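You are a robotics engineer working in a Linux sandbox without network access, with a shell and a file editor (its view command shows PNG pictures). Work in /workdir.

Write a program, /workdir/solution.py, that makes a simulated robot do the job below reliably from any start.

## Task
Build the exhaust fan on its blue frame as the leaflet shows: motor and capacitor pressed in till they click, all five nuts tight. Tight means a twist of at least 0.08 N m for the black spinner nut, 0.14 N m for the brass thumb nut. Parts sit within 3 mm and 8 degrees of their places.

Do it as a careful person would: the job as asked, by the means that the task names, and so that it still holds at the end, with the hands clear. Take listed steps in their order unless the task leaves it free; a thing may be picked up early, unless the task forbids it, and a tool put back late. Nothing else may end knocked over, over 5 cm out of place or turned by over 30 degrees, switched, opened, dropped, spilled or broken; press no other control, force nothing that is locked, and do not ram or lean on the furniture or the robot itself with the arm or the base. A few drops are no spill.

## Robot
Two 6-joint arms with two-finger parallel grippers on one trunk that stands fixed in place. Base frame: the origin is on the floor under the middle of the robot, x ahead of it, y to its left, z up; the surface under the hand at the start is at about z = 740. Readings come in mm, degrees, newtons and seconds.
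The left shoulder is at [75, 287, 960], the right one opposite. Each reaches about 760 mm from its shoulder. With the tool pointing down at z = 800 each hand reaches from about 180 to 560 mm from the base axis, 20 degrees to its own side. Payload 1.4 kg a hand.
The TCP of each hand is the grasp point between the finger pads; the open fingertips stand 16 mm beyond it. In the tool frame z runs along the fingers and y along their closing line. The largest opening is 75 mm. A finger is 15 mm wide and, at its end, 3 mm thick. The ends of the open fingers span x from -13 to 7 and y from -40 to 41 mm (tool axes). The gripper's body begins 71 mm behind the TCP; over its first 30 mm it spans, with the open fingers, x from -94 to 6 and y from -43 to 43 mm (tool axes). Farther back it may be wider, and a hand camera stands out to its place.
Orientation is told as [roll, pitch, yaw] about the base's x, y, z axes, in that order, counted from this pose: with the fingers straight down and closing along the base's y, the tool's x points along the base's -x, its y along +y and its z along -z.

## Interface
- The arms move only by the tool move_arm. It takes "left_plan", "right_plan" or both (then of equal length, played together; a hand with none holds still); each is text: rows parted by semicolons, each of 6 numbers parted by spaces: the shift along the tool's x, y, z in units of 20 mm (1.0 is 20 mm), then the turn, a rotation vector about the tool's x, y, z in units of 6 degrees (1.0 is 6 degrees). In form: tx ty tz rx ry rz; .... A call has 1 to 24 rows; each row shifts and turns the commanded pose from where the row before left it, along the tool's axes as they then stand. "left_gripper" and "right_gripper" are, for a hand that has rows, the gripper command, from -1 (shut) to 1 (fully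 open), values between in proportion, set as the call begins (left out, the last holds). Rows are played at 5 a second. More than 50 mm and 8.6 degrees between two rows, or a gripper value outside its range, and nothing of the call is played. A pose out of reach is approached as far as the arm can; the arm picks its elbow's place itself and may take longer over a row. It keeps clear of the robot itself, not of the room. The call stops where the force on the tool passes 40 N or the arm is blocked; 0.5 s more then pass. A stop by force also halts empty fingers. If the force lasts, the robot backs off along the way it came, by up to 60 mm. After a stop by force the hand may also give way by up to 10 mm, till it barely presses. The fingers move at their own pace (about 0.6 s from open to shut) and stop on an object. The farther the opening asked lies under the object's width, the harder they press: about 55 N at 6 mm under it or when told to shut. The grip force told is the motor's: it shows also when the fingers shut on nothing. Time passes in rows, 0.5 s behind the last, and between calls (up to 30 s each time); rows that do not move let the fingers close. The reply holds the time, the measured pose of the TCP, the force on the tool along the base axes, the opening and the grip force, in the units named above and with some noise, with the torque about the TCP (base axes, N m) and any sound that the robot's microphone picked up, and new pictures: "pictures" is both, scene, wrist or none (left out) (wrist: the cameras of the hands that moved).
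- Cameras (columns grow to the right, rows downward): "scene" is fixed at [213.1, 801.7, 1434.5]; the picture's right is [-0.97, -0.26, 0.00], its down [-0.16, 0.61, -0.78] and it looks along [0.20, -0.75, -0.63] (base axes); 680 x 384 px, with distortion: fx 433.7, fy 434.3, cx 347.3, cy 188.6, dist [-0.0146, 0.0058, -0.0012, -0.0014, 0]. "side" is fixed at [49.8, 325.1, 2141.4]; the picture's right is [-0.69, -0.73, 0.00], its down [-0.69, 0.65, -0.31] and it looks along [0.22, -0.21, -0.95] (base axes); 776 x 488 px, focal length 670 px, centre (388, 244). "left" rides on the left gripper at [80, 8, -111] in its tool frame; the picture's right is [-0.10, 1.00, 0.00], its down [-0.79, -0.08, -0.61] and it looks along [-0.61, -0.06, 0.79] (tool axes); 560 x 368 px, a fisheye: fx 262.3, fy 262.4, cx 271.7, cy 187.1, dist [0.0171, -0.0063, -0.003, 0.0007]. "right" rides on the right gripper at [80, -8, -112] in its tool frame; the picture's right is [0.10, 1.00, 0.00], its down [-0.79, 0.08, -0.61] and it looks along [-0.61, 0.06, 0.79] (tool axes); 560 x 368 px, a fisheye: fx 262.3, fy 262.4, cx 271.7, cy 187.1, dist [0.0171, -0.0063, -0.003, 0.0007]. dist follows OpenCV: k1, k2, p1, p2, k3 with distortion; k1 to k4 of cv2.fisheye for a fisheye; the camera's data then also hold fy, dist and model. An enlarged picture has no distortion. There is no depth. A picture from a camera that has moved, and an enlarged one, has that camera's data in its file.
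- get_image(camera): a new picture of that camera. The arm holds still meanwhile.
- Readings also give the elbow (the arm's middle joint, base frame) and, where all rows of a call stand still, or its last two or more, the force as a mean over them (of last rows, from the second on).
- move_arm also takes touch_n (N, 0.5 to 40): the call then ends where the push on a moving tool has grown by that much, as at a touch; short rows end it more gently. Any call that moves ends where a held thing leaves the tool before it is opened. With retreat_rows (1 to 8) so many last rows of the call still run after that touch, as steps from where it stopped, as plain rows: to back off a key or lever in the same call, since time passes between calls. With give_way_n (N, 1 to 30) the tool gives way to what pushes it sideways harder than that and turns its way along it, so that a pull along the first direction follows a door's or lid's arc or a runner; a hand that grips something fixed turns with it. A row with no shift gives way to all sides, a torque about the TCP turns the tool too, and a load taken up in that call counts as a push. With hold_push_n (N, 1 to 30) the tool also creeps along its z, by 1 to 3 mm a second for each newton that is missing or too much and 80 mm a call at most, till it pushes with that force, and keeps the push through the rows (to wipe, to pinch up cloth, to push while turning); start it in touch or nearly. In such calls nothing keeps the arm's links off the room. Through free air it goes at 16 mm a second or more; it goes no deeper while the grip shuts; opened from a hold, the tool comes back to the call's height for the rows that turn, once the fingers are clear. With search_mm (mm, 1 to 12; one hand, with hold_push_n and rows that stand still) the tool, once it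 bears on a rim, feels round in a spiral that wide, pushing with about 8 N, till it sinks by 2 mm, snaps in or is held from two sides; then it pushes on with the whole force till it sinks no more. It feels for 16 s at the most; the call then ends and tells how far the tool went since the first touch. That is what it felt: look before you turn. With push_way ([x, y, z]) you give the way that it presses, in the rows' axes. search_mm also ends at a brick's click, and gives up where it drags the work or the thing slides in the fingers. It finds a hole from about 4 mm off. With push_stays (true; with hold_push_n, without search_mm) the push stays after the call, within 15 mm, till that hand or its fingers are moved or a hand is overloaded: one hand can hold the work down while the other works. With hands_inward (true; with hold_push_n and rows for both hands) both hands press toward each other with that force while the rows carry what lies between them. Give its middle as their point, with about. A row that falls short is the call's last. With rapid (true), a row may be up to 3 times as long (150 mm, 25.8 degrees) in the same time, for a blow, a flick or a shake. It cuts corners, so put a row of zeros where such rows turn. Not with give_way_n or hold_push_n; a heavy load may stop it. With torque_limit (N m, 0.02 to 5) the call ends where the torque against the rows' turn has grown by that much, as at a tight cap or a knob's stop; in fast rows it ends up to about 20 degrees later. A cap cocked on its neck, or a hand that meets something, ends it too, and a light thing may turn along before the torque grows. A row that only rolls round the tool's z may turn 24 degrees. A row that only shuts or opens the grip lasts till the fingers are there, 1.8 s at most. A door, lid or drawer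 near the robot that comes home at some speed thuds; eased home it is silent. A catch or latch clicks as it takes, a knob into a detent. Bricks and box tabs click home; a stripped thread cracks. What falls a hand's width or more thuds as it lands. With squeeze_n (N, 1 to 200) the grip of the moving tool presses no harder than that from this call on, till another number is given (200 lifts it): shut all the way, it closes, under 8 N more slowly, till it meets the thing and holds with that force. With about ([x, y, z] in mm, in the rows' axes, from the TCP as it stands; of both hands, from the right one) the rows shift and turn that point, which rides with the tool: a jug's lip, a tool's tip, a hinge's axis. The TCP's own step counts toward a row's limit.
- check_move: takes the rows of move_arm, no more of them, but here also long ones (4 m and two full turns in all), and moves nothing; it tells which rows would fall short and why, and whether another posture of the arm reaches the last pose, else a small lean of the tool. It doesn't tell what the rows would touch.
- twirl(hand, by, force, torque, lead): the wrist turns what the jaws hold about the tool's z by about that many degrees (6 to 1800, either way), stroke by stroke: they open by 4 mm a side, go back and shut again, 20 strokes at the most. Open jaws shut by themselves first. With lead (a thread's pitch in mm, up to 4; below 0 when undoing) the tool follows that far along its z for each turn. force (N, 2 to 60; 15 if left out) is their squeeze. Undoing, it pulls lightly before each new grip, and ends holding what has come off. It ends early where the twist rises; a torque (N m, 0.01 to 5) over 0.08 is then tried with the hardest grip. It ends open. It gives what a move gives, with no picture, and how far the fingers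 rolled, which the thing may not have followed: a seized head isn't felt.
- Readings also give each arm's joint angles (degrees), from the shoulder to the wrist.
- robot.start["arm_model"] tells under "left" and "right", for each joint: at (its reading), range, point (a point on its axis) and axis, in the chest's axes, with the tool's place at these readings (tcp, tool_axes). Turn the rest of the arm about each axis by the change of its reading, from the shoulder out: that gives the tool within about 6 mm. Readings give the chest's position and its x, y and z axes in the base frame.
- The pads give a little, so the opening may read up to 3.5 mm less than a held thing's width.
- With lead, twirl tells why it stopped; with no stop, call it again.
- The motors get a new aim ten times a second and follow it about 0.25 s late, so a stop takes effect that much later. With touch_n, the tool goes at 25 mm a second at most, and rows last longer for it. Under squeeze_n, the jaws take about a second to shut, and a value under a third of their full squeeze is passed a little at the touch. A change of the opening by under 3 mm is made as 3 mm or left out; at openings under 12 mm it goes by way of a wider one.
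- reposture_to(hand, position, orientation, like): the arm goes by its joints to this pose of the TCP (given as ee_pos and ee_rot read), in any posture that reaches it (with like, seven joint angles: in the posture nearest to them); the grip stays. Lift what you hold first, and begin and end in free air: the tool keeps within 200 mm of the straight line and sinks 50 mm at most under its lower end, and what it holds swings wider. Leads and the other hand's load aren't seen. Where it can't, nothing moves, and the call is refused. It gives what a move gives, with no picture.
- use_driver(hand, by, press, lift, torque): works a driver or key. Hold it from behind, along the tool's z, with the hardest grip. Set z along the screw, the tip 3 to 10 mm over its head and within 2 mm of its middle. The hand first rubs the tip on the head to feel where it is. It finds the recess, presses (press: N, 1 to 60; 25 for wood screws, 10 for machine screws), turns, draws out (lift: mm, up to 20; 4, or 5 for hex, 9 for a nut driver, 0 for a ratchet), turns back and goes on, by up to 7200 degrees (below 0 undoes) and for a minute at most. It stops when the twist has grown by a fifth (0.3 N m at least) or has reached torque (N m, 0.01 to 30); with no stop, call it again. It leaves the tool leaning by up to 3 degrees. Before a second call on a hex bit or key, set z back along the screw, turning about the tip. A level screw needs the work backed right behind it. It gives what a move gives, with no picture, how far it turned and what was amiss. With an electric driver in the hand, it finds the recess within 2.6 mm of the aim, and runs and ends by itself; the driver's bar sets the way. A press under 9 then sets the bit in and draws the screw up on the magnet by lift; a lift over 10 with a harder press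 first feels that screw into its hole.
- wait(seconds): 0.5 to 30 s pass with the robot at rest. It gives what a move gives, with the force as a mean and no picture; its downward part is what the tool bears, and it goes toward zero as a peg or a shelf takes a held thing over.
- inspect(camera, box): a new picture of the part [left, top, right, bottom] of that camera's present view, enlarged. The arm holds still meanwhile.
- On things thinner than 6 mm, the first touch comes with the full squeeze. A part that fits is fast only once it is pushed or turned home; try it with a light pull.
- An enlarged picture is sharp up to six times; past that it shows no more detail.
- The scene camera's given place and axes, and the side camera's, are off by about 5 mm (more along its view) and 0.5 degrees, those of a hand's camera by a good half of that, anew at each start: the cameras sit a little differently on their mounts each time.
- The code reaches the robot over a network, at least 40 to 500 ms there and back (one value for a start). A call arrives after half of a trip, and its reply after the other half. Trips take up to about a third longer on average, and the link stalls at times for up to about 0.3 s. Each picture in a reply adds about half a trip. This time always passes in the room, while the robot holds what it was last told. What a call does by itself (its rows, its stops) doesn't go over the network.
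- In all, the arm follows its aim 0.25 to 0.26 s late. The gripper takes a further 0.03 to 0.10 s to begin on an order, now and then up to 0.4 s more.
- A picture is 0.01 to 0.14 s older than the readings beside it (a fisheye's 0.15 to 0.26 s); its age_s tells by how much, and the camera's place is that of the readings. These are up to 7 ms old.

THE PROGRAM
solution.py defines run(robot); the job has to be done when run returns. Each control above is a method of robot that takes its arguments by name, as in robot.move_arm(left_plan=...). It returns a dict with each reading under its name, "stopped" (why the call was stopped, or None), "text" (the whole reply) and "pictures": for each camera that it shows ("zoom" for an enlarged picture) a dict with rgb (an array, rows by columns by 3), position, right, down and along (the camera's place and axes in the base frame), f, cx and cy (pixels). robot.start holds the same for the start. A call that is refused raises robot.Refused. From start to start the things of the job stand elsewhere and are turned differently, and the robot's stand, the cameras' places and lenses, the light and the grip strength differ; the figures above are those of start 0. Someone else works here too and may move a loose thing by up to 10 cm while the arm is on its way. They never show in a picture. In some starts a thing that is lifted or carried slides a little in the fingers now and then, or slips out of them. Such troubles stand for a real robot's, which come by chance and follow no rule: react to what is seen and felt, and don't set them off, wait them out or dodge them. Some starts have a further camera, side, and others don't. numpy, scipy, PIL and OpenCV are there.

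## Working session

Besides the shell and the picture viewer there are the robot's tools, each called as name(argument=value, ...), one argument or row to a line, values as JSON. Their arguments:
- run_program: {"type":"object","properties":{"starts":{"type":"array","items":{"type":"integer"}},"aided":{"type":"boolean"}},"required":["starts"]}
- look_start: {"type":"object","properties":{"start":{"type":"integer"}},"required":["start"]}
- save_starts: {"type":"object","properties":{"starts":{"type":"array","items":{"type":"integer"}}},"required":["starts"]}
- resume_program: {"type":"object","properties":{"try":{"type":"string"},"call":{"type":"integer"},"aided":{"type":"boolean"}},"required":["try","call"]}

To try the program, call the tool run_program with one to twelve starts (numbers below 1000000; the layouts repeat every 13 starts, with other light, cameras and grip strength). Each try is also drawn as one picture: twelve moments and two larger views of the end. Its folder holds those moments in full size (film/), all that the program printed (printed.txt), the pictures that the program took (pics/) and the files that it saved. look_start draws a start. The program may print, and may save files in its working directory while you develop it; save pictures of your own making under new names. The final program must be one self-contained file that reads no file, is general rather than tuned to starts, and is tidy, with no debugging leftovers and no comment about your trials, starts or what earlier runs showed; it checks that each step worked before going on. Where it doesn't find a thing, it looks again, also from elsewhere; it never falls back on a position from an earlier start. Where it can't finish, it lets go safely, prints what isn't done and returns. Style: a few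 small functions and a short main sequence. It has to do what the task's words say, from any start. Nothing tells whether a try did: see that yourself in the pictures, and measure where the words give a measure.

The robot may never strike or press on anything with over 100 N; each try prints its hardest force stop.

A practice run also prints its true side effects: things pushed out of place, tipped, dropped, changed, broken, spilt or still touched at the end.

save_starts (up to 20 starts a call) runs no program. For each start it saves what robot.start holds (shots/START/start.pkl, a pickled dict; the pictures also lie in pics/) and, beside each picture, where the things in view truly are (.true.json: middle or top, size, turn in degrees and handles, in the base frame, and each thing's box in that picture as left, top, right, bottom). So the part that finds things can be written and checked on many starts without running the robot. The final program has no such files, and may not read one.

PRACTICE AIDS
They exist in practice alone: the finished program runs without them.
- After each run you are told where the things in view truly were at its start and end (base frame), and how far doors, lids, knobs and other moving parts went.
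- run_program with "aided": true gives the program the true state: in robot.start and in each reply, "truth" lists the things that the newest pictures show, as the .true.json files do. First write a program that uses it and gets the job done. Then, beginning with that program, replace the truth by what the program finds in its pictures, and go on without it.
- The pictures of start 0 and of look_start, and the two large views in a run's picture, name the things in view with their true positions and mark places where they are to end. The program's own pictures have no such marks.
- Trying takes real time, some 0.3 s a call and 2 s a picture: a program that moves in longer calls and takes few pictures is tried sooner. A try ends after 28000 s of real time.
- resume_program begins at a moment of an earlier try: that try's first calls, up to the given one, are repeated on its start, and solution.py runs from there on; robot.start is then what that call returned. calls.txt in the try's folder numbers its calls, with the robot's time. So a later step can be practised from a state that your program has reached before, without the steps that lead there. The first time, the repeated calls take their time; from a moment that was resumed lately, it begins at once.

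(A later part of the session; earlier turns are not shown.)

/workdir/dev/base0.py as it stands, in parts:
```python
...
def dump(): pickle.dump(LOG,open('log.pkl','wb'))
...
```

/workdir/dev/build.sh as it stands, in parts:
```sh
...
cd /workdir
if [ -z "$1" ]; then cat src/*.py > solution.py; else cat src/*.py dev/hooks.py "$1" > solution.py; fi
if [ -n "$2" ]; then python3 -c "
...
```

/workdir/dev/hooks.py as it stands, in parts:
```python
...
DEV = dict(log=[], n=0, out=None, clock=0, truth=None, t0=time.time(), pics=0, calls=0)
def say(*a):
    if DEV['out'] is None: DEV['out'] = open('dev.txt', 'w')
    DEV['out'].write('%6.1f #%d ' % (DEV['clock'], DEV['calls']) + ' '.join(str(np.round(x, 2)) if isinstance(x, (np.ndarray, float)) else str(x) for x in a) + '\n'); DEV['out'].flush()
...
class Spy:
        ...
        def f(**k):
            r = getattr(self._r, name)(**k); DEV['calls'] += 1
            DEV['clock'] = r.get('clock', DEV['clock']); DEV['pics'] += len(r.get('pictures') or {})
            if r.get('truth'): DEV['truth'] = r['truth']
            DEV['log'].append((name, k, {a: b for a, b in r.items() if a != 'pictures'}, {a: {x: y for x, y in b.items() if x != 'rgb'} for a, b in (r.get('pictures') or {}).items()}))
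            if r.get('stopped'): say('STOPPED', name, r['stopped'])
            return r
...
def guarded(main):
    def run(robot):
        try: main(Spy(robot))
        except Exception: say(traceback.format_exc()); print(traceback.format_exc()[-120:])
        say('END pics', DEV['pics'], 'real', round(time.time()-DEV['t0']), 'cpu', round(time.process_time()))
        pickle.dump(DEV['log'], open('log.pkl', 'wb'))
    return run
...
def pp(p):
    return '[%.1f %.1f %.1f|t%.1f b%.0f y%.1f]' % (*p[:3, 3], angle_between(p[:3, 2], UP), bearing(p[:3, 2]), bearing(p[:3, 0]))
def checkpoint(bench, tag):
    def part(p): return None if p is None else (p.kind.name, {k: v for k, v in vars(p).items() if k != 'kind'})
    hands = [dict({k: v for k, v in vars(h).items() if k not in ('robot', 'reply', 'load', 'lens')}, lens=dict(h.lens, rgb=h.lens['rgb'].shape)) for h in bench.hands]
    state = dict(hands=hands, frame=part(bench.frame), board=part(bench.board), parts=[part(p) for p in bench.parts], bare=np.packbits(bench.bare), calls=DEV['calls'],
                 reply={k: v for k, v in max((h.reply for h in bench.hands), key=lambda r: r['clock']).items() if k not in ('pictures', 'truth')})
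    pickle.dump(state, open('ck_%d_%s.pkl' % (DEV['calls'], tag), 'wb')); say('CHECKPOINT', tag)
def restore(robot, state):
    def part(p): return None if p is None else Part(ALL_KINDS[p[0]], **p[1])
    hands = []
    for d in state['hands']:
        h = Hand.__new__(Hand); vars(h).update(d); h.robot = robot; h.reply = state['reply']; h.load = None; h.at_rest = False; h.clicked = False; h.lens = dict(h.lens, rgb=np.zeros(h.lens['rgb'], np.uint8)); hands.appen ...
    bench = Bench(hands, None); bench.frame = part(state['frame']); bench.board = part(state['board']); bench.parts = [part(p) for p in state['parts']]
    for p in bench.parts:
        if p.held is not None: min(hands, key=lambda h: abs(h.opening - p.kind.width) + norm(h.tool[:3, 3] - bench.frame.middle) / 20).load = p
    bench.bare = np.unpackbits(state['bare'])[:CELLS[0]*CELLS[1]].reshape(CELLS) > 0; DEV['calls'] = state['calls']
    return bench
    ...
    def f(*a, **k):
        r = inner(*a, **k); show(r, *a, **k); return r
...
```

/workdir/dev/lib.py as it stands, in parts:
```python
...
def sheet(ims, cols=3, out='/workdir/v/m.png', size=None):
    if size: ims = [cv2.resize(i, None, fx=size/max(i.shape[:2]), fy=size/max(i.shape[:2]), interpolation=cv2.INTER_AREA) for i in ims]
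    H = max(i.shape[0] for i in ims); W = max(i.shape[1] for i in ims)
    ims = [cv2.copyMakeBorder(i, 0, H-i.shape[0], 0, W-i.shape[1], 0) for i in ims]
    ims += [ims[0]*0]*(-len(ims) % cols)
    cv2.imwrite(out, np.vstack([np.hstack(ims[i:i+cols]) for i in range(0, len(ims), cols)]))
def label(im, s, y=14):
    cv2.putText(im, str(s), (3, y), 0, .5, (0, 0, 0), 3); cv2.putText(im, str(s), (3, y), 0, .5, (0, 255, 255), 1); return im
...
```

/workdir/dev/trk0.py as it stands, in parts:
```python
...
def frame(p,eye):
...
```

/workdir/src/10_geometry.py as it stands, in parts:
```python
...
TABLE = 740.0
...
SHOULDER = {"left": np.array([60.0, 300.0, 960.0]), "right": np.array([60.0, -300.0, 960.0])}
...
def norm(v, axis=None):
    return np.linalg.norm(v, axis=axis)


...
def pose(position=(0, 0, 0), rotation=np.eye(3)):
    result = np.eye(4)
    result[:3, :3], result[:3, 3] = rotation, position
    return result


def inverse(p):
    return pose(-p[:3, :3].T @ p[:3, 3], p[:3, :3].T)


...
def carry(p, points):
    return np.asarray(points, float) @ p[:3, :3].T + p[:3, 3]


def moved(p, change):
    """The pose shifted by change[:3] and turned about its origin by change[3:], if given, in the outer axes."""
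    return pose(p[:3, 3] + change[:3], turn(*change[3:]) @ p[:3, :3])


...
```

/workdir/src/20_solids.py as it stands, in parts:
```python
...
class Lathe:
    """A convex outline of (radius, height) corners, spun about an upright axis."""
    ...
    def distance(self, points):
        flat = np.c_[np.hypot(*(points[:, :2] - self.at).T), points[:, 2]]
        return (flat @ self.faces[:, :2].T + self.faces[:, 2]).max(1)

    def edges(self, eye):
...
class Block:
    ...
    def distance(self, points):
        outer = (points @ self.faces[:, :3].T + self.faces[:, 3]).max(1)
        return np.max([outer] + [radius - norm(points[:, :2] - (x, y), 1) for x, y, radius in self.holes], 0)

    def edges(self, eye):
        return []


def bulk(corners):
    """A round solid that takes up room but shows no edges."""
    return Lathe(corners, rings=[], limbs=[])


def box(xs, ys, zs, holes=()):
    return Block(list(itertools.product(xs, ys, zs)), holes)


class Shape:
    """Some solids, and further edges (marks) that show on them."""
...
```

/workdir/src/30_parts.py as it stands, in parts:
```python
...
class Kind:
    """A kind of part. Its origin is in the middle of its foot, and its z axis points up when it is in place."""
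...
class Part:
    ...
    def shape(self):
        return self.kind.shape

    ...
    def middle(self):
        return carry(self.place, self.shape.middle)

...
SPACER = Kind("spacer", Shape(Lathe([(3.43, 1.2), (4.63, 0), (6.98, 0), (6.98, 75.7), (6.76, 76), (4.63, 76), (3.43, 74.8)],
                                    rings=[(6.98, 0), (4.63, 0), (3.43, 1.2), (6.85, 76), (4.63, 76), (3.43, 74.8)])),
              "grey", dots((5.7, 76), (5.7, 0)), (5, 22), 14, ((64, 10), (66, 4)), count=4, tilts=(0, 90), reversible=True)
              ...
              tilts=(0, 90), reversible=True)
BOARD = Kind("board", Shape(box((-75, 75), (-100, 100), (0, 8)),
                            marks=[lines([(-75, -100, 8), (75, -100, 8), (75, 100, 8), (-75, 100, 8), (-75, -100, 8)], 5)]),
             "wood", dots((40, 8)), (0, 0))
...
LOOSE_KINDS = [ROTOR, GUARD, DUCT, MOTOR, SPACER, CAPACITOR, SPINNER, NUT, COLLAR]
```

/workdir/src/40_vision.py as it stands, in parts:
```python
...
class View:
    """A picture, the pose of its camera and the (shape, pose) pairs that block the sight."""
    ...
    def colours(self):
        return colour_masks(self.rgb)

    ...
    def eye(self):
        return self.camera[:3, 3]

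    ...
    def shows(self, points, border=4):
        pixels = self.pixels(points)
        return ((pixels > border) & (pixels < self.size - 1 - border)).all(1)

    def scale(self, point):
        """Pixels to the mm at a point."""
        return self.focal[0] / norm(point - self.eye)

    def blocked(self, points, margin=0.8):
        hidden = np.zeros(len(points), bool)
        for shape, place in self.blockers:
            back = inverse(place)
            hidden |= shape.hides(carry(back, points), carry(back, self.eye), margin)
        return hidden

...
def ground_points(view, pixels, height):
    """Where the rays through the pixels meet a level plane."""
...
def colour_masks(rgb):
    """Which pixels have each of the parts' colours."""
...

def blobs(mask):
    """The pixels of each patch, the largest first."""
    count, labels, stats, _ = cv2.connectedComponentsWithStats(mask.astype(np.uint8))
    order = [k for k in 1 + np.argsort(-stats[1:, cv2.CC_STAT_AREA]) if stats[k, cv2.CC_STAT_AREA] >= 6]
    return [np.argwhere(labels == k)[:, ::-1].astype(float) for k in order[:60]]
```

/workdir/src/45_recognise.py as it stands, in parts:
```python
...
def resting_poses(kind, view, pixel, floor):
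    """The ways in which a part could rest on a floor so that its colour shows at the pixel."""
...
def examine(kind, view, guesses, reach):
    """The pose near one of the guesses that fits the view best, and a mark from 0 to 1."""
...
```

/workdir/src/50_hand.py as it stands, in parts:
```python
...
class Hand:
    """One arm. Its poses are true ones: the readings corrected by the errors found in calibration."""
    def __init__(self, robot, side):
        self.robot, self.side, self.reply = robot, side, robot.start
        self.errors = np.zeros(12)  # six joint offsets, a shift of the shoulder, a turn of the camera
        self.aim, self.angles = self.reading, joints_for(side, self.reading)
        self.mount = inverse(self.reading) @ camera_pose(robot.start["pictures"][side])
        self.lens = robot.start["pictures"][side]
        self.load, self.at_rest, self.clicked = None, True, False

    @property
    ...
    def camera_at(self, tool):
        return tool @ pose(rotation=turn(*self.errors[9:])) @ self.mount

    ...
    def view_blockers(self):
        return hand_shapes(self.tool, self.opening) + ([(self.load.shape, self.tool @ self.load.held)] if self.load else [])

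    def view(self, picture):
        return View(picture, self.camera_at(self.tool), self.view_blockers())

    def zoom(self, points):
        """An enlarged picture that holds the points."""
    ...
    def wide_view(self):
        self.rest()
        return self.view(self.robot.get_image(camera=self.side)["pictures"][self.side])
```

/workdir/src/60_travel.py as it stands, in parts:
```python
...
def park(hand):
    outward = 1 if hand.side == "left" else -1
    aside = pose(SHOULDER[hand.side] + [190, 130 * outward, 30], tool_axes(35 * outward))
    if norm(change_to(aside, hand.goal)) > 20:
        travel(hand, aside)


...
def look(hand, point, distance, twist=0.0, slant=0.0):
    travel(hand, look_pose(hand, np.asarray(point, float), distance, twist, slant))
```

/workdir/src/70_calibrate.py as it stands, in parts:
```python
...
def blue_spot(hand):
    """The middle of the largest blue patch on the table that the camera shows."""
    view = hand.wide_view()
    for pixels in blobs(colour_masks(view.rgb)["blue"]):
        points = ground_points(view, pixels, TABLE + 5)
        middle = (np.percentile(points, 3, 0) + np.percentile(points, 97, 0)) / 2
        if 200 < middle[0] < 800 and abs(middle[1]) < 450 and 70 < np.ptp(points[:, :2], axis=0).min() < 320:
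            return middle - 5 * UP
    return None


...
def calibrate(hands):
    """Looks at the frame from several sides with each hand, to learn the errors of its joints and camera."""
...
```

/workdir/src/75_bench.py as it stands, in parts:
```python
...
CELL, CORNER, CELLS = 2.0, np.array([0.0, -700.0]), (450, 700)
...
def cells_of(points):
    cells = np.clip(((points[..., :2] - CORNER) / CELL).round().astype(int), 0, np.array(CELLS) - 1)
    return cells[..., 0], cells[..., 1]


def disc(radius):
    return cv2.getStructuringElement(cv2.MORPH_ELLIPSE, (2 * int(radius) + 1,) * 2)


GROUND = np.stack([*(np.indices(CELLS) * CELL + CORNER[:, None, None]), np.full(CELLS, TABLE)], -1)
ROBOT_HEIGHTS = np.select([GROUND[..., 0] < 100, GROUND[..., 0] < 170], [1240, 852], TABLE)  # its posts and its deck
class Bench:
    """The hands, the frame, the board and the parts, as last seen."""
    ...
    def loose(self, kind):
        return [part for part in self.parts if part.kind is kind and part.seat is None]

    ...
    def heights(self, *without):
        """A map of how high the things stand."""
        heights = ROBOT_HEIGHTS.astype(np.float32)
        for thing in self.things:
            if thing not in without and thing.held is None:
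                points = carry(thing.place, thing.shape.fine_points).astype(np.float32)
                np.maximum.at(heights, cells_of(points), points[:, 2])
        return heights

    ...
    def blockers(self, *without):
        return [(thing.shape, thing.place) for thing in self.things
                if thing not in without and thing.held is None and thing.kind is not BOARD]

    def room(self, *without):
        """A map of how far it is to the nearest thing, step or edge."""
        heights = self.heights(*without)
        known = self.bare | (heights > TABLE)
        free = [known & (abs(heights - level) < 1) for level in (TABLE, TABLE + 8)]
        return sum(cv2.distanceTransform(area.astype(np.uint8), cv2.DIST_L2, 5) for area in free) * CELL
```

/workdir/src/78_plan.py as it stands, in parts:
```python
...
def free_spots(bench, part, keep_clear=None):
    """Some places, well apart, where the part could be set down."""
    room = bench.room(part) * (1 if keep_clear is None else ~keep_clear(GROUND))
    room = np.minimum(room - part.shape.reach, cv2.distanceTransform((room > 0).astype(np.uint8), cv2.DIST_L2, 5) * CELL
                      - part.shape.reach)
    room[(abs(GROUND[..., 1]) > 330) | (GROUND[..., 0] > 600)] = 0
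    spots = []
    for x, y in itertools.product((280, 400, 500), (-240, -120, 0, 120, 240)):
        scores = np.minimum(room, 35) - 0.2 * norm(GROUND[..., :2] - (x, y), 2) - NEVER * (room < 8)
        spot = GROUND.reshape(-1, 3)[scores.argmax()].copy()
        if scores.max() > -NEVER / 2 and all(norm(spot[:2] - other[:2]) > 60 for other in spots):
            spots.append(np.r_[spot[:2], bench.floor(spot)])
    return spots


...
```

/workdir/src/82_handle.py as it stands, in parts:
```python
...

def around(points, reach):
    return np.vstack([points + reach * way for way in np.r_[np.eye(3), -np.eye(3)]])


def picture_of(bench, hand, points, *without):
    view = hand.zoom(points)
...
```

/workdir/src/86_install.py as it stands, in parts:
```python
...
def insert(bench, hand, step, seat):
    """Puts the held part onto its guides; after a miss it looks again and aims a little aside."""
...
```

```bash
cd /workdir && time python3 dev/t4.py; python3 dev/layouts.py && python3 -c "
import cv2; im=cv2.imread('/workdir/v/m.png'); cv2.imwrite('/workdir/v/m.png',cv2.resize(im,None,fx=.75,fy=.75,interpolation=cv2.INTER_AREA))"
```

```text
collar 3:0.94/t0(0)/z2/r0.28 4:0.91/t0(0)/z-1/r0.42 37:0.96/t0(0)/z-0/r0.29 38:0.95/t0(0)/z-1/r0.43 39:0.98/t0(0)/z-3/r0.45
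collar time 0.6
rotor 5:0.92/t0(0)/z0 6:0.86/t0(0)/z0 7:0.79/t0(0)/z-1 64:0.93/t0(0)/z-0 65:0.90/t0(0)/z-1 66:0.75/t0(0)/z-1
rotor time 0.2
spacer 8:0.57/t0(0)/z7/r0.15 9:0.70/t0(0)/z8/r0.20 10:0.80/t0(0)/z6/r0.20 40:0.56/t0(0)/z7/r0.20 41:0.63/t0(0)/z8/r0.14 42:0.76/t0(0)/z6/r0.34 72:0.63/t0(0)/z10/r0.17 73:0.66/t0(0)/z10/r0.26 74:0.63/t0(0)/z10/r0.27
spacer time 1.2
motor 11:0.43/t90(90)/z-4/r0.23 12:0.42/t90(90)/z-1/r0.20 13:0.66/t89(90)/z-3/r0.19 43:0.72/t90(90)/z2/r0.38 44:0.14/t0(90)/z0/r0.29 45:0.39/t89(90)/z0/r0.47
motor time 5.8
capacitor 14:0.73/t90(90)/z-1/L9.1/y123/r0.14 15:0.77/t90(90)/z1/L9.9/y123/r0.19 16:0.75/t90(90)/z-1/L2.2/y123/r0.19 46:0.70/t89(90)/z2/L6.9/y172/r0.27 47:0.68/t89(90)/z-1/L8.6/y172/r0.28 48:0.46/t89(90)/z-2/L0.5/y172/r0.65
capacitor time 1.3
spinner nut 17:0.79/t0(0)/z-0 18:0.87/t0(0)/z1 19:0.79/t0(0)/z-1 49:0.89/t0(0)/z-1 50:0.91/t0(0)/z-0 51:0.40/t0(0)/z-1
spinner nut time 1.0
thumb nut 20:0.74/t0(0)/z-0/r0.23 21:0.81/t0(0)/z-0/r0.24 22:0.72/t0(0)/z-1/r0.51 23:0.85/t0(0)/z-0/r0.25 24:0.87/t0(0)/z0/r0.26 25:0.93/t0(0)/z-3/r0.34 26:0.60/t89(90)/z-0/r0.62 27:0.88/t88(90)/z1/r0.41 28:0.66/t51(52)/z0/r0.53 29:0.42/t89(52)/z0/r0.33 30:0.46/t90(52)/z0/r0.31 52:0.82/t0(0)/z-0/r0.31 53:0.98/t0(0)/z-1/r0.32 54:0.98/t0(0)/z-1/r0.30 55:0.79/t0(0)/z-0/r0.31 56:0.99/t0(0)/z-0/r0.24 57:0.97/t0(0)/z-1/r0.28 58:0.64/t0(0)/z8/r0.33 59:0.95/t0(0)/z10/r0.32 60:0.94/t0(0)/z8/r0.30 75:0.92/t0(0)/z12/r0.30 76:0.92/t0(0)/z12/r0.34 77:0.91/t0(0)/z11/r0.32
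thumb nut time 1.6
duct 31:0.98/t0(0)/z-2 32:0.98/t0(0)/z2 33:0.98/t0(0)/z5 67:0.99/t0(0)/z-1 68:1.00/t0(0)/z-1
duct time 0.5
guard 34:0.87/t0(0)/z-1 35:0.83/t0(0)/z-0 36:0.83/t0(0)/z3 69:0.87/t0(0)/z-1 70:0.95/t0(0)/z1 71:0.32/t0(0)/z-0
guard time 0.9
real	2m29.983s
user	2m24.045s
sys	0m1.375s
```

View /workdir/v/m.png

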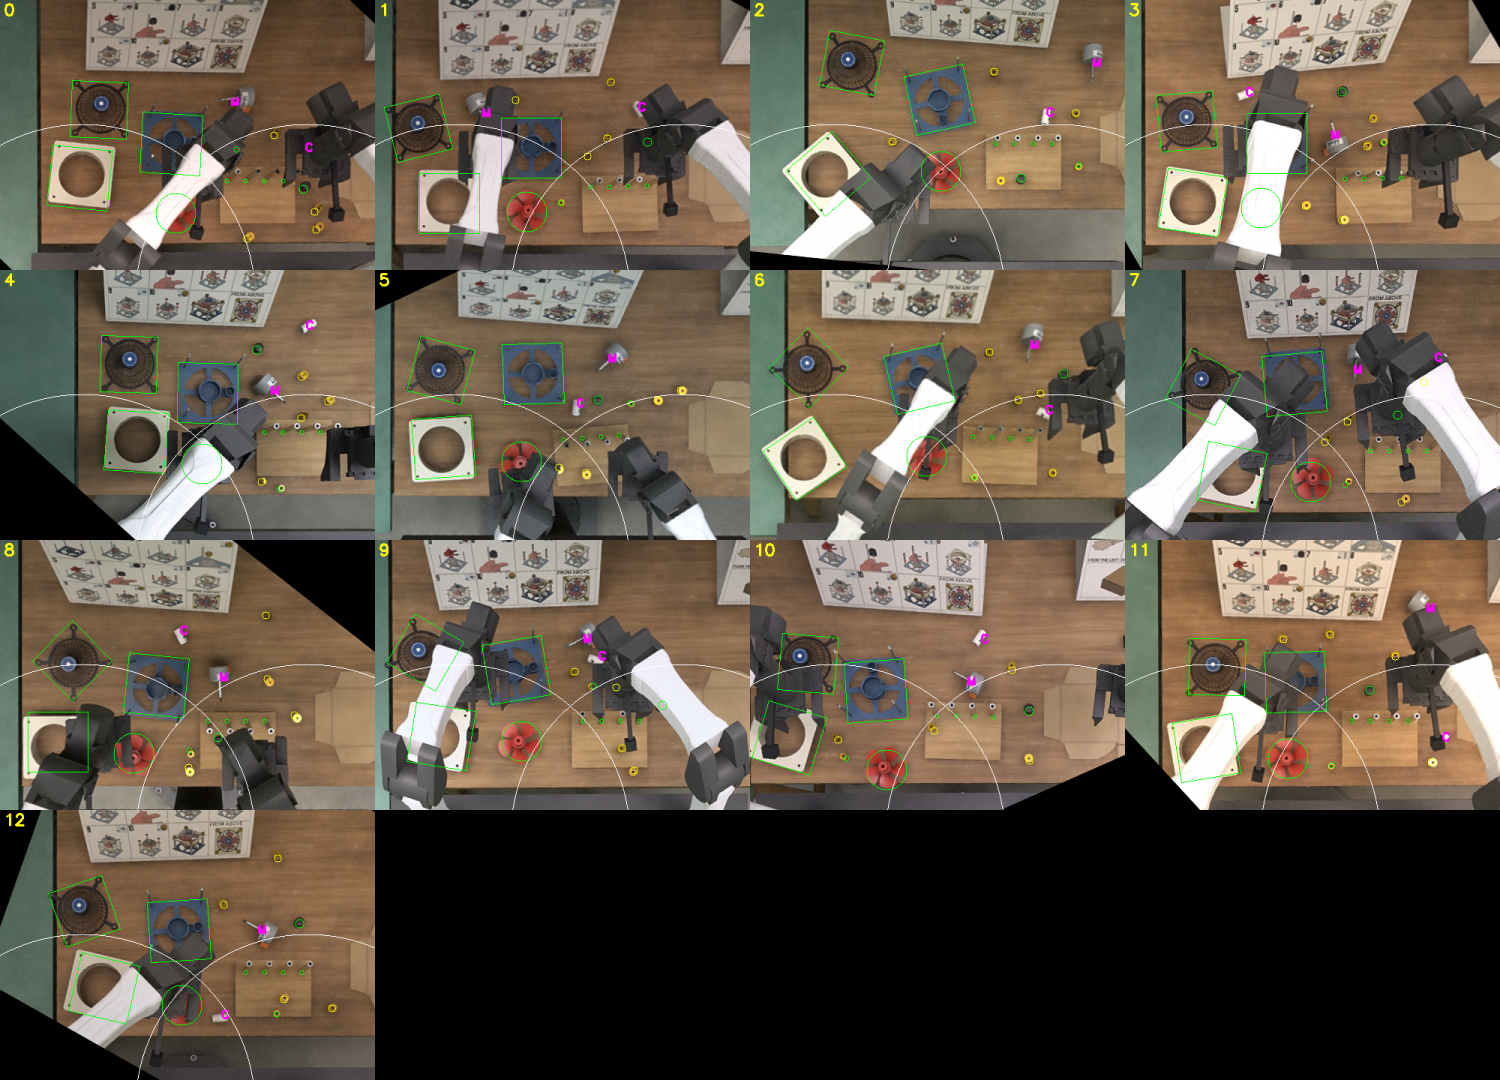

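save_starts(
  starts=[13,14,15,16,17,18,19,20,21,22,23,24,25,26,27,28,29,30,31,32],
)

```text
shots/13: start.pkl, pics/000_scene.true.json, pics/000_right.true.json, pics/000_left.true.json, pics/000_side.true.json
shots/14: start.pkl, pics/000_scene.true.json, pics/000_right.true.json, pics/000_left.true.json, pics/000_side.true.json
shots/15: start.pkl, pics/000_scene.true.json, pics/000_right.true.json, pics/000_left.true.json, pics/000_side.true.json
shots/16: start.pkl, pics/000_scene.true.json, pics/000_right.true.json, pics/000_left.true.json, pics/000_side.true.json
shots/17: start.pkl, pics/000_scene.true.json, pics/000_right.true.json, pics/000_left.true.json, pics/000_side.true.json
shots/18: start.pkl, pics/000_scene.true.json, pics/000_right.true.json, pics/000_left.true.json, pics/000_side.true.json
shots/19: start.pkl, pics/000_scene.true.json, pics/000_right.true.json, pics/000_left.true.json, pics/000_side.true.json
shots/20: start.pkl, pics/000_scene.true.json, pics/000_right.true.json, pics/000_left.true.json, pics/000_side.true.json
shots/21: start.pkl, pics/000_scene.true.json, pics/000_right.true.json, pics/000_left.true.json, pics/000_side.true.json
shots/22: start.pkl, pics/000_scene.true.json, pics/000_right.true.json, pics/000_left.true.json, pics/000_side.true.json
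shots/23: start.pkl, pics/000_scene.true.json, pics/000_right.true.json, pics/000_left.true.json, pics/000_side.true.json
shots/24: start.pkl, pics/000_scene.true.json, pics/000_right.true.json, pics/000_left.true.json, pics/000_side.true.json
shots/25: start.pkl, pics/000_scene.true.json, pics/000_right.true.json, pics/000_left.true.json, pics/000_side.true.json
shots/26: start.pkl, pics/000_scene.true.json, pics/000_right.true.json, pics/000_left.true.json, pics/000_side.true.json
shots/27: start.pkl, pics/000_scene.true.json, pics/000_right.true.json, pics/000_left.true.json, pics/000_side.true.json
shots/28: start.pkl, pics/000_scene.true.json, pics/000_right.true.json, pics/000_left.true.json, pics/000_side.true.json
shots/29: start.pkl, pics/000_scene.true.json, pics/000_right.true.json, pics/000_left.true.json, pics/000_side.true.json
shots/30: start.pkl, pics/000_scene.true.json, pics/000_right.true.json, pics/000_left.true.json, pics/000_side.true.json
shots/31: start.pkl, pics/000_scene.true.json, pics/000_right.true.json, pics/000_left.true.json, pics/000_side.true.json
shots/32: start.pkl, pics/000_scene.true.json, pics/000_right.true.json, pics/000_left.true.json, pics/000_side.true.json
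```

save_starts(
  starts=[33,34,35,36,37,38,39,40,41,42,43,44,45,46,47,48,49,50,51,52],
)

```text
shots/33: start.pkl, pics/000_scene.true.json, pics/000_right.true.json, pics/000_left.true.json, pics/000_side.true.json
shots/34: start.pkl, pics/000_scene.true.json, pics/000_right.true.json, pics/000_left.true.json, pics/000_side.true.json
shots/35: start.pkl, pics/000_scene.true.json, pics/000_right.true.json, pics/000_left.true.json, pics/000_side.true.json
shots/36: start.pkl, pics/000_scene.true.json, pics/000_right.true.json, pics/000_left.true.json, pics/000_side.true.json
shots/37: start.pkl, pics/000_scene.true.json, pics/000_right.true.json, pics/000_left.true.json, pics/000_side.true.json
shots/38: start.pkl, pics/000_scene.true.json, pics/000_right.true.json, pics/000_left.true.json, pics/000_side.true.json
shots/39: start.pkl, pics/000_scene.true.json, pics/000_right.true.json, pics/000_left.true.json, pics/000_side.true.json
shots/40: start.pkl, pics/000_scene.true.json, pics/000_right.true.json, pics/000_left.true.json, pics/000_side.true.json
shots/41: start.pkl, pics/000_scene.true.json, pics/000_right.true.json, pics/000_left.true.json, pics/000_side.true.json
shots/42: start.pkl, pics/000_scene.true.json, pics/000_right.true.json, pics/000_left.true.json, pics/000_side.true.json
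shots/43: start.pkl, pics/000_scene.true.json, pics/000_right.true.json, pics/000_left.true.json, pics/000_side.true.json
shots/44: start.pkl, pics/000_scene.true.json, pics/000_right.true.json, pics/000_left.true.json, pics/000_side.true.json
shots/45: start.pkl, pics/000_scene.true.json, pics/000_right.true.json, pics/000_left.true.json, pics/000_side.true.json
shots/46: start.pkl, pics/000_scene.true.json, pics/000_right.true.json, pics/000_left.true.json, pics/000_side.true.json
shots/47: start.pkl, pics/000_scene.true.json, pics/000_right.true.json, pics/000_left.true.json, pics/000_side.true.json
shots/48: start.pkl, pics/000_scene.true.json, pics/000_right.true.json, pics/000_left.true.json, pics/000_side.true.json
shots/49: start.pkl, pics/000_scene.true.json, pics/000_right.true.json, pics/000_left.true.json, pics/000_side.true.json
shots/50: start.pkl, pics/000_scene.true.json, pics/000_right.true.json, pics/000_left.true.json, pics/000_side.true.json
shots/51: start.pkl, pics/000_scene.true.json, pics/000_right.true.json, pics/000_left.true.json, pics/000_side.true.json
shots/52: start.pkl, pics/000_scene.true.json, pics/000_right.true.json, pics/000_left.true.json, pics/000_side.true.json
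```

```bash
cd /workdir && cat > dev/t8.py <<'E'
import sys,json; sys.path.insert(0,'/workdir/dev')
from lib import *
# colour statistics of the wood and of the leaflet's paper in the hand cameras
rows=[]
for s in range(53):
    d=pickle.load(open(f'shots/{s}/start.pkl','rb'))
    for c in ('left','right'):
        rgb=d['pictures'][c]['rgb']; m=colour_masks(rgb); f=cv2.GaussianBlur(rgb.astype(np.float32),(0,0),.7)+4
        r,b=np.log(f[...,0]/f[...,1]),np.log(f[...,2]/f[...,1]); w=m['wood']; wh=m['white']
        rows.append((s,c=='right',w.mean(),np.median(r[w]),np.median(b[w]),np.median(f.mean(2)[w]),np.median(r[wh]) if wh.any() else 0,np.median(b[wh]) if wh.any() else 0))
R=np.array(rows)
for k,n in enumerate('share red blue light white_r white_b'.split()): print(n,np.percentile(R[:,2+k],[0,5,25,50,75,95,100]),'extremes',R[R[:,2+k].argmin(),:2],R[R[:,2+k].argmax(),:2])
ims=[]
pick=list(dict.fromkeys([i for k in (3,4,5) for i in (R[:,k].argmin(),R[:,k].argmax())]))
COL=dict(wood=(40,70,100),black=(0,0,0),grey=(150,150,150),white=(255,255,255),blue=(255,80,0),red=(0,0,255),orange=(0,140,255),yellow=(0,255,255))
for i in pick:
    s,c=int(R[i,0]),['left','right'][int(R[i,1])]; rgb=pickle.load(open(f'shots/{s}/start.pkl','rb'))['pictures'][c]['rgb']; m=colour_masks(rgb)
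    o=np.zeros_like(rgb)+np.uint8([120,0,120])
    for k in COL: o[m[k]]=COL[k]
    ims+=[label(rgb[...,::-1].copy(),f'{s} {c}'),o]
sheet(ims,4,size=380)
E
python3 dev/t8.py
```

```text
share [0.3  0.31 0.35 0.39 0.5  0.54 0.57] extremes [2. 0.] [36.  1.]
red [0.19 0.21 0.24 0.25 0.28 0.3  0.32] extremes [11.  0.] [12.  1.]
blue [-0.38 -0.35 -0.33 -0.3  -0.28 -0.26 -0.25] extremes [2. 0.] [10.  1.]
light [ 78.89  89.25  98.   105.26 118.48 127.98 150.16] extremes [51.  0.] [10.  1.]
white_r [-0.02 -0.01  0.02  0.04  0.06  0.08  0.11] extremes [45.  0.] [36.  1.]
white_b [-0.15 -0.13 -0.1  -0.08 -0.06 -0.04 -0.01] extremes [2. 0.] [10.  1.]
```

View /workdir/v/m.png

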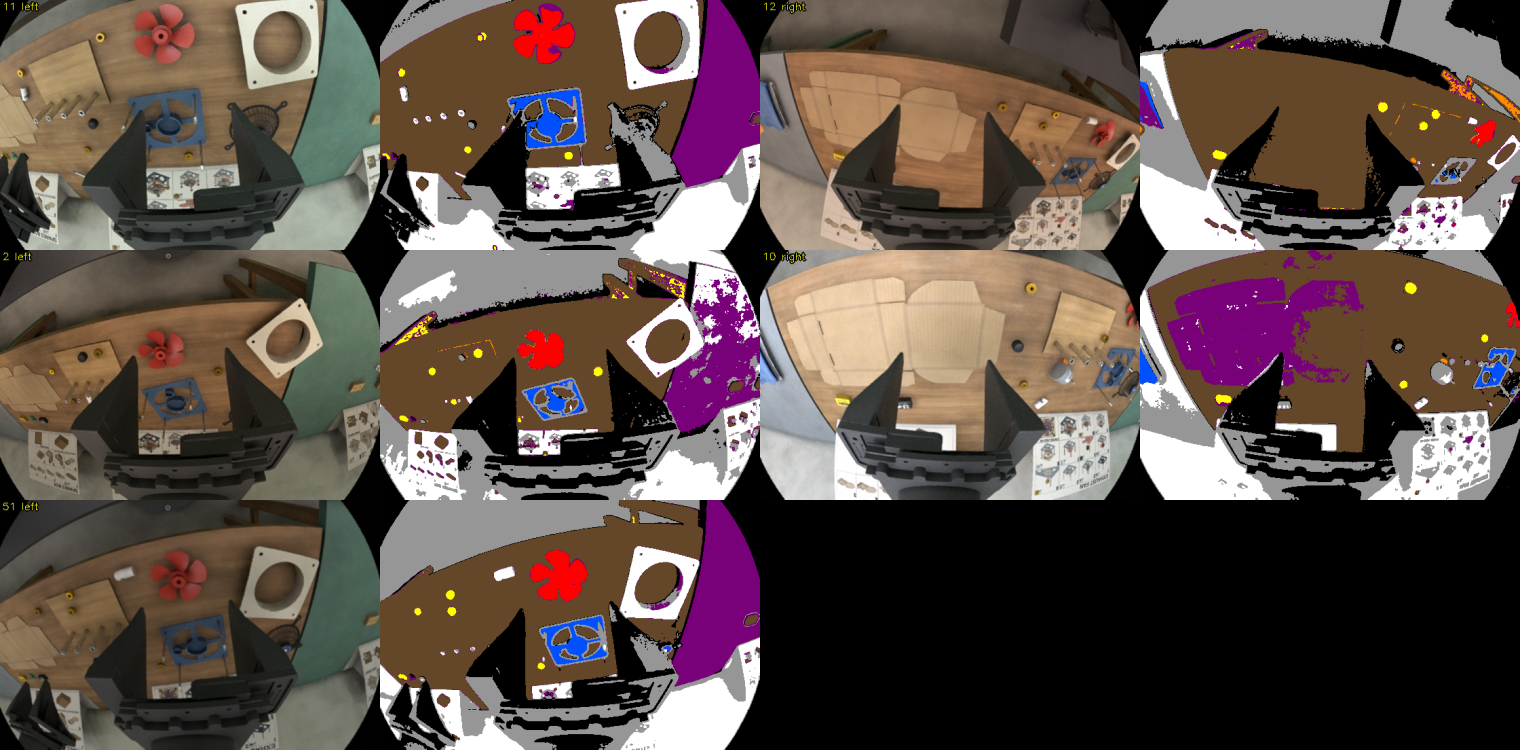

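```bash
cd /workdir && python3 - <<'E'
p='src/40_vision.py'; s=open(p).read()
s=s.replace('''def blobs(mask):''','''def white_balance(rgb):
    """The gains that give the table in a picture its usual colour."""
    wood = np.median(rgb[colour_masks(rgb)["wood"]] + 4.0, 0)
    return np.clip(np.nan_to_num(np.exp([0.25, 0, -0.3]) * wood[1] / wood, nan=1), 0.9, 1.1)


def blobs(mask):''')
open(p,'w').write(s)
p='src/50_hand.py'; s=open(p).read()
s=s.replace('''        self.lens = robot.start["pictures"][side]
''','''        self.lens = robot.start["pictures"][side]
        self.gains = white_balance(self.lens["rgb"])
''')
s=s.replace('''        return View(picture, self.camera_at(self.tool), self.view_blockers())''','''        balanced = np.clip(picture["rgb"] * self.gains, 0, 255).round().astype(np.uint8)
        return View(dict(picture, rgb=balanced), self.camera_at(self.tool), self.view_blockers())''')
open(p,'w').write(s)
p='src/70_calibrate.py'; s=open(p).read()
s=s.replace('blobs(colour_masks(view.rgb)["blue"])','blobs(view.colours["blue"])'); open(p,'w').write(s)
p='src/30_parts.py'; s=open(p).read()
s=s.replace('''BOARD = Kind("board", Shape(box((-75, 75), (-100, 100), (0, 8)),
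''','''PEGS = [bulk([(0, 8), (3, 8), (3, 24), (0, 24)], (45, y)) for y in (-75, -25, 25, 75)]
BOARD = Kind("board", Shape(box((-75, 75), (-100, 100), (0, 8)), *PEGS,
''')
open(p,'w').write(s)
p='src/20_solids.py'; s=open(p).read()
s=s.replace('''def bulk(corners):
    """A round solid that takes up room but shows no edges."""
    return Lathe(corners, rings=[], limbs=[])''','''def bulk(corners, at=(0, 0)):
    """A round solid that takes up room but shows no edges."""
    return Lathe(corners, at, rings=[], limbs=[])''')
open(p,'w').write(s)
p='src/75_bench.py'; s=open(p).read()
s=s.replace('''        """A map of how high the things stand."""
        heights = ROBOT_HEIGHTS.astype(np.float32)
''','''        """A map of how high the things stand. Where the table ends at the back, the leaflet leans."""
        leaflet = np.minimum(1.5 * CELL * depth_in(~self.bare), 250) * (GROUND[..., 0] > 570)
        heights = (ROBOT_HEIGHTS + leaflet).astype(np.float32)
''')
s=s.replace('''def disc(radius):''','''def depth_in(mask):
    return cv2.distanceTransform(mask.astype(np.uint8), cv2.DIST_L2, 5)


def disc(radius):''')
s=s.replace('''        known = self.bare | (heights > TABLE)
        free = [known & (abs(heights - level) < 1) for level in (TABLE, TABLE + 8)]
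        return sum(cv2.distanceTransform(area.astype(np.uint8), cv2.DIST_L2, 5) for area in free) * CELL''','''        return sum(depth_in(self.bare & (abs(heights - level) < 1)) for level in (TABLE, TABLE + 8)) * CELL''')
open(p,'w').write(s)
p='src/78_plan.py'; s=open(p).read()
s=s.replace('''    room = np.minimum(room - part.shape.reach, cv2.distanceTransform((room > 0).astype(np.uint8), cv2.DIST_L2, 5) * CELL
                      - part.shape.reach)
''','''    room = depth_in(room > 0) * CELL - part.shape.reach
''')
open(p,'w').write(s)
p='dev/hooks.py'; s=open(p).read()
s=s.replace("h.clicked = False; h.lens","h.clicked = False; h.gains = d.get('gains', np.ones(3)); h.lens"); open(p,'w').write(s)
E
cat > src/80_survey.py <<'E'


# ---------------------------------------------------------------- finding the parts

SURVEY_SPOTS = [(330, 290), (560, 270), (420, 40), (590, -110), (320, -110), (330, -320), (600, -310)]
SURVEY_LOOKS = [(330, 0, 0), (290, 50, 15), (400, -50, 0)]
LIKELY, SURE = 0.42, 0.68


@dataclass
class Find:
    part: Part
    mark: float
    eye: np.ndarray


def around(points, reach):
    return np.vstack([points + reach * way for way in np.r_[np.eye(3), -np.eye(3)]])


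def table_pixels(view):
    """The pixels that show the table's top or things that lie on it."""
    _, labels, stats, _ = cv2.connectedComponentsWithStats(view.colours["wood"].astype(np.uint8), connectivity=4)
    wood = view.colours["wood"] & (stats[labels, cv2.CC_STAT_AREA] > 1500)
    return depth_in(np.pad(depth_in(~np.pad(wood, 80)) < 70, 1))[81:-81, 81:-81] > 69


def note_bare(bench, view, table):
    points = GROUND[(norm(GROUND - view.eye, 2) < 520) & (GROUND[..., 0] > 170)]
    points = points[view.shows(points)]
    columns, rows = view.pixels(points).round().astype(int).T
    bench.bare[cells_of(points[table[rows, columns]])] = True


def patches(view, mask, spot):
    """The patches of a mask, near a spot, that no known thing accounts for: for each a point behind it, and its size."""
    rows, columns = np.nonzero(mask)
    points = ground_points(view, np.c_[columns, rows], TABLE)
    mask = np.zeros_like(mask)
    mask[rows, columns] = ~view.blocked(points, 3)
    for pixels in blobs(mask):
        centre, radius = cv2.minEnclosingCircle(pixels.astype(np.float32))
        point = ground_points(view, (pixels.mean(0) + centre) / 2, TABLE)[0]
        if norm(point - spot) < 230 and abs(point[1]) < 520:
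            yield point, (2 * radius + 1) / view.scale(point)


def clash(a, b):
    return norm(a.middle - b.middle) < 14 or min(
        one.shape.distance(carry(inverse(one.place), [other.middle]))[0] for one, other in ((a, b), (b, a))) < 2


def best_of(bench, finds, least):
    """The best marked finds that don't overlap, and no more of a kind than there are."""
    chosen = []
    for find in sorted(finds, key=lambda find: -find.mark):
        parts = bench.built + [other.part for other in chosen]
        if (find.mark > least and sum(part.kind is find.part.kind for part in parts) < find.part.kind.count
                and not any(clash(part, find.part) for part in parts)):
            chosen.append(find)
    return chosen


def lacking(bench):
    return [kind for kind in LOOSE_KINDS if sum(part.kind is kind for part in bench.parts) < kind.count]


def identify(bench, hand, kinds, point):
    """Tries each of the kinds on what lies before a point of the table."""
    reach = max(kind.shape.reach for kind in kinds)
    view = hand.zoom(around(point[None], 1.25 * reach + 30))
    view.blockers += bench.blockers()
    for kind in kinds:
        floor = bench.floor(point) if bench.board or kind is not SPACER else TABLE + 8
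        guesses = list(resting_poses(kind, view, view.pixels(point)[0], floor))
        place, mark = examine(kind, view, guesses, 10 + kind.shape.reach / 4)
        if mark > LIKELY:
            yield Find(Part(kind, place), mark, view.eye)


def scan(bench, hand, spot, finds):
    """Examines the coloured patches round a spot that may be parts not yet surely found."""
    view = hand.wide_view()
    table = table_pixels(view)
    note_bare(bench, view, table)
    for colour in ("white", "blue", "red", "grey", "black", "yellow"):
        view.blockers = hand.view_blockers() + bench.blockers()
        for point, size in patches(view, view.colours[colour] & table, spot):
            view.blockers = bench.blockers()
            kinds = [kind for kind in lacking(bench) if kind.colour == colour and kind.patch[0] < size < kind.patch[1]]
            if kinds and not view.blocked(point[None], 1)[0]:
                finds += identify(bench, hand, kinds, point)
                bench.parts = bench.built + [find.part for find in best_of(bench, finds, SURE)]


def hand_for(bench, point):
    """The hand on the side of a point; the other one makes way."""
    hand, other = bench.hands if point[1] > 0 else bench.hands[::-1]
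    park(other)
    return hand


def find_board(bench):
    """Fits the board on whose pegs the spacers come."""
    feet = np.array([part.place[:3, 3] for part in bench.loose(SPACER)]).reshape(-1, 3)
    if not bench.board and not len(feet):
        return
    guess = bench.board.place if bench.board else pose(np.r_[np.median(feet, 0)[:2] - (45, 0), TABLE])
    hand = hand_for(bench, guess[:3, 3])
    look(hand, guess[:3, 3], 330)
    view = hand.zoom(around(carry(guess, BOARD.shape.points[::7]), 30))
    view.blockers += bench.blockers()
    bench.board = Part(BOARD, refit(BOARD.shape, guess, [view], 45, 21, [10, 10, 1, 0.3, 0.3, 6])[0])


def survey(bench):
    """Finds all loose parts anew; what is missing after one round is sought from other sides."""
    finds = []
    for lap, how in enumerate(SURVEY_LOOKS):
        bench.parts = bench.built + [find.part for find in best_of(bench, finds, SURE)]
        for spot in SURVEY_SPOTS:
            if lacking(bench) or not bench.board:
                hand = hand_for(bench, spot)
                look(hand, (*spot, TABLE), *how)
                scan(bench, hand, np.r_[spot, TABLE], finds)
        bench.parts = bench.built + [find.part for find in best_of(bench, finds, LIKELY)]
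        if not lacking(bench):
            break
    find_board(bench)
    for find in best_of(bench, finds, LIKELY):
        part, ray = find.part, find.eye - find.part.middle
        part.place = moved(part.place, ray / ray[2] * (bench.floor(part.middle) - part.points[:, 2].min()))
        bench.bare |= norm(GROUND[..., :2] - part.middle[:2], 2) < min(part.shape.reach, 50) + 15 * (part.middle[0] > 500)
E
python3 - <<'E'
p='/workdir/src/82_handle.py'; s=open(p).read()
s=s.replace('''def around(points, reach):
    return np.vstack([points + reach * way for way in np.r_[np.eye(3), -np.eye(3)]])


''',''); open(p,'w').write(s)
E
cat > exp/e10.py <<'E'
# calibration + survey, with all views kept and the result compared with the truth
DEV['keep']=2; DEV['snaps']=0; ALL={}
def note_truth():
    for t in DEV['truth'] or []: ALL[(t['name'],tuple(np.round(np.array(t['centre'])/4)))]=t
_scan=scan
def scan(bench,hand,spot,finds):
    w=hand.wide_view
    def kept():
        v=w(); note_truth(); keep_view(v,'wide',spot=spot,truth=DEV['truth'],frame=bench.frame.place); return v
    hand.wide_view=kept; say('SCAN',hand.side,spot); _scan(bench,hand,spot,finds); del hand.wide_view
_kv=keep_view
def keep_view(view,tag,**more): _kv(view,tag+('_'+more['kind'].split()[0] if 'kind' in more else ''),**more)
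_refit=refit
def refit(shape,guess,views,*a):
    r=_refit(shape,guess,views,*a)
    if shape is BOARD.shape: say('BOARD %.2f'%r[1],pp(guess),pp(r[0])); _kv(views[0],'board',guess=guess,result=r)
    return r
def main(robot):
    note_truth(); hands=[Hand(robot,s) for s in SHOULDER]; F=calibrate(hands); say('CAL',pp(F),*[h.errors for h in hands])
    bench=Bench(hands,F); survey(bench); checkpoint(bench,'survey'); pickle.dump(list(ALL.values()),open('truth.pkl','wb'))
    say('LACKING',[k.name for k in lacking(bench)])
run=guarded(main)
E
dev/build.sh exp/e10.py
```

```text
2000 solution.py
```

run_program(
  starts=[15,17],
  aided=true,
)

```text
start 15: the program ran to its end; ended at 544 s after 243 calls; force stops 0; side effects: none; picture: runs/038_start15/film.png
truly, at the start (base frame, mm): blue exhaust fan frame middle [584.0, 14.0, 791.0], turned -168.0 degrees; yellow shaft collar middle [409.0, -356.0, 746.0], turned 64.0 degrees; small red rotor middle [394.0, 12.0, 755.0], turned 35.0 degrees; cream duct ring middle [386.0, 310.0, 756.0], turned -50.0 degrees; small black guard middle [682.0, 248.0, 759.0], turned -101.0 degrees; long spacer middle [468.0, -135.0, 786.0], turned 90.0 degrees; long spacer middle [468.0, -185.0, 786.0], turned 90.0 degrees; long spacer middle [468.0, -235.0, 786.0], turned 90.0 degrees; long spacer middle [468.0, -285.0, 786.0], turned 90.0 degrees; small grey motor middle [673.0, -393.0, 762.0], turned -91.0 degrees; small round capacitor middle [541.0, -269.0, 750.0], turned 81.0 degrees; black spinner nut middle [375.0, -202.0, 757.0], turned 94.0 degrees; brass thumb nut middle [473.0, 140.0, 747.0], turned -92.0 degrees; brass thumb nut middle [659.0, -131.0, 747.0], turned -158.0 degrees; brass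 thumb nut middle [549.0, -349.0, 747.0], turned -168.0 degrees; brass thumb nut middle [370.0, -148.0, 755.0], turned 130.0 degrees
truly, at the end (base frame, mm): blue exhaust fan frame middle [584.0, 14.0, 791.0], turned -168.0 degrees; yellow shaft collar middle [409.0, -356.0, 746.0], turned 64.0 degrees; small red rotor middle [394.0, 12.0, 755.0], turned 35.0 degrees; cream duct ring middle [386.0, 310.0, 756.0], turned -50.0 degrees; small black guard middle [682.0, 248.0, 759.0], turned -101.0 degrees; long spacer middle [468.0, -135.0, 786.0], turned 90.0 degrees; long spacer middle [468.0, -185.0, 786.0], turned 90.0 degrees; long spacer middle [468.0, -235.0, 786.0], turned 90.0 degrees; long spacer middle [468.0, -285.0, 786.0], turned 90.0 degrees; small grey motor middle [673.0, -393.0, 762.0], turned -91.0 degrees; small round capacitor middle [541.0, -269.0, 750.0], turned 81.0 degrees; black spinner nut middle [375.0, -202.0, 757.0], turned 94.0 degrees; brass thumb nut middle [473.0, 140.0, 747.0], turned -92.0 degrees; brass thumb nut middle [659.0, -131.0, 747.0], turned -158.0 degrees; brass thumb nut middle [549.0, -349.0, 747.0], turned -168.0 degrees; brass thumb nut middle [370.0, -148.0, 755.0], turned 130.0 degrees

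start 17: the program ran to its end; ended at 505 s after 233 calls; force stops 0; side effects: none; picture: runs/038_start17/film.png
truly, at the start (base frame, mm): blue exhaust fan frame middle [521.0, -34.0, 791.0], turned -91.0 degrees; yellow shaft collar middle [265.0, -224.0, 746.0], turned -147.0 degrees; small red rotor middle [334.0, -19.0, 755.0], turned -22.0 degrees; cream duct ring middle [392.0, 157.0, 756.0], turned -94.0 degrees; small black guard middle [598.0, 176.0, 759.0], turned -1.0 degrees; long spacer middle [418.0, -185.0, 786.0], turned 90.0 degrees; long spacer middle [418.0, -235.0, 786.0], turned 90.0 degrees; long spacer middle [418.0, -285.0, 786.0], turned 90.0 degrees; long spacer middle [418.0, -335.0, 786.0], turned 90.0 degrees; small grey motor middle [520.0, -200.0, 762.0], turned -42.0 degrees; small round capacitor middle [694.0, -295.0, 750.0], turned -148.0 degrees; black spinner nut middle [638.0, -165.0, 749.0], turned 99.0 degrees; brass thumb nut middle [499.0, -354.0, 747.0], turned -90.0 degrees; brass thumb nut middle [565.0, -284.0, 747.0], turned 91.0 degrees; brass thumb nut middle [285.0, -176.0, 751.0], turned -87.0 degrees; brass thumb nut middle [456.0, -283.0, 750.0], turned 138.0 degrees
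truly, at the end (base frame, mm): blue exhaust fan frame middle [521.0, -34.0, 791.0], turned -91.0 degrees; yellow shaft collar middle [265.0, -224.0, 746.0], turned -147.0 degrees; small red rotor middle [334.0, -19.0, 755.0], turned -22.0 degrees; cream duct ring middle [392.0, 157.0, 756.0], turned -94.0 degrees; small black guard middle [598.0, 176.0, 759.0], turned -1.0 degrees; long spacer middle [418.0, -185.0, 786.0], turned 90.0 degrees; long spacer middle [418.0, -235.0, 786.0], turned 90.0 degrees; long spacer middle [418.0, -285.0, 786.0], turned 90.0 degrees; long spacer middle [418.0, -335.0, 786.0], turned 90.0 degrees; small grey motor middle [520.0, -200.0, 762.0], turned -42.0 degrees; small round capacitor middle [694.0, -295.0, 750.0], turned -148.0 degrees; black spinner nut middle [638.0, -165.0, 749.0], turned 99.0 degrees; brass thumb nut middle [499.0, -354.0, 747.0], turned -90.0 degrees; brass thumb nut middle [565.0, -284.0, 747.0], turned 91.0 degrees; brass thumb nut middle [285.0, -176.0, 751.0], turned -87.0 degrees; brass thumb nut middle [456.0, -283.0, 750.0], turned 138.0 degrees
```

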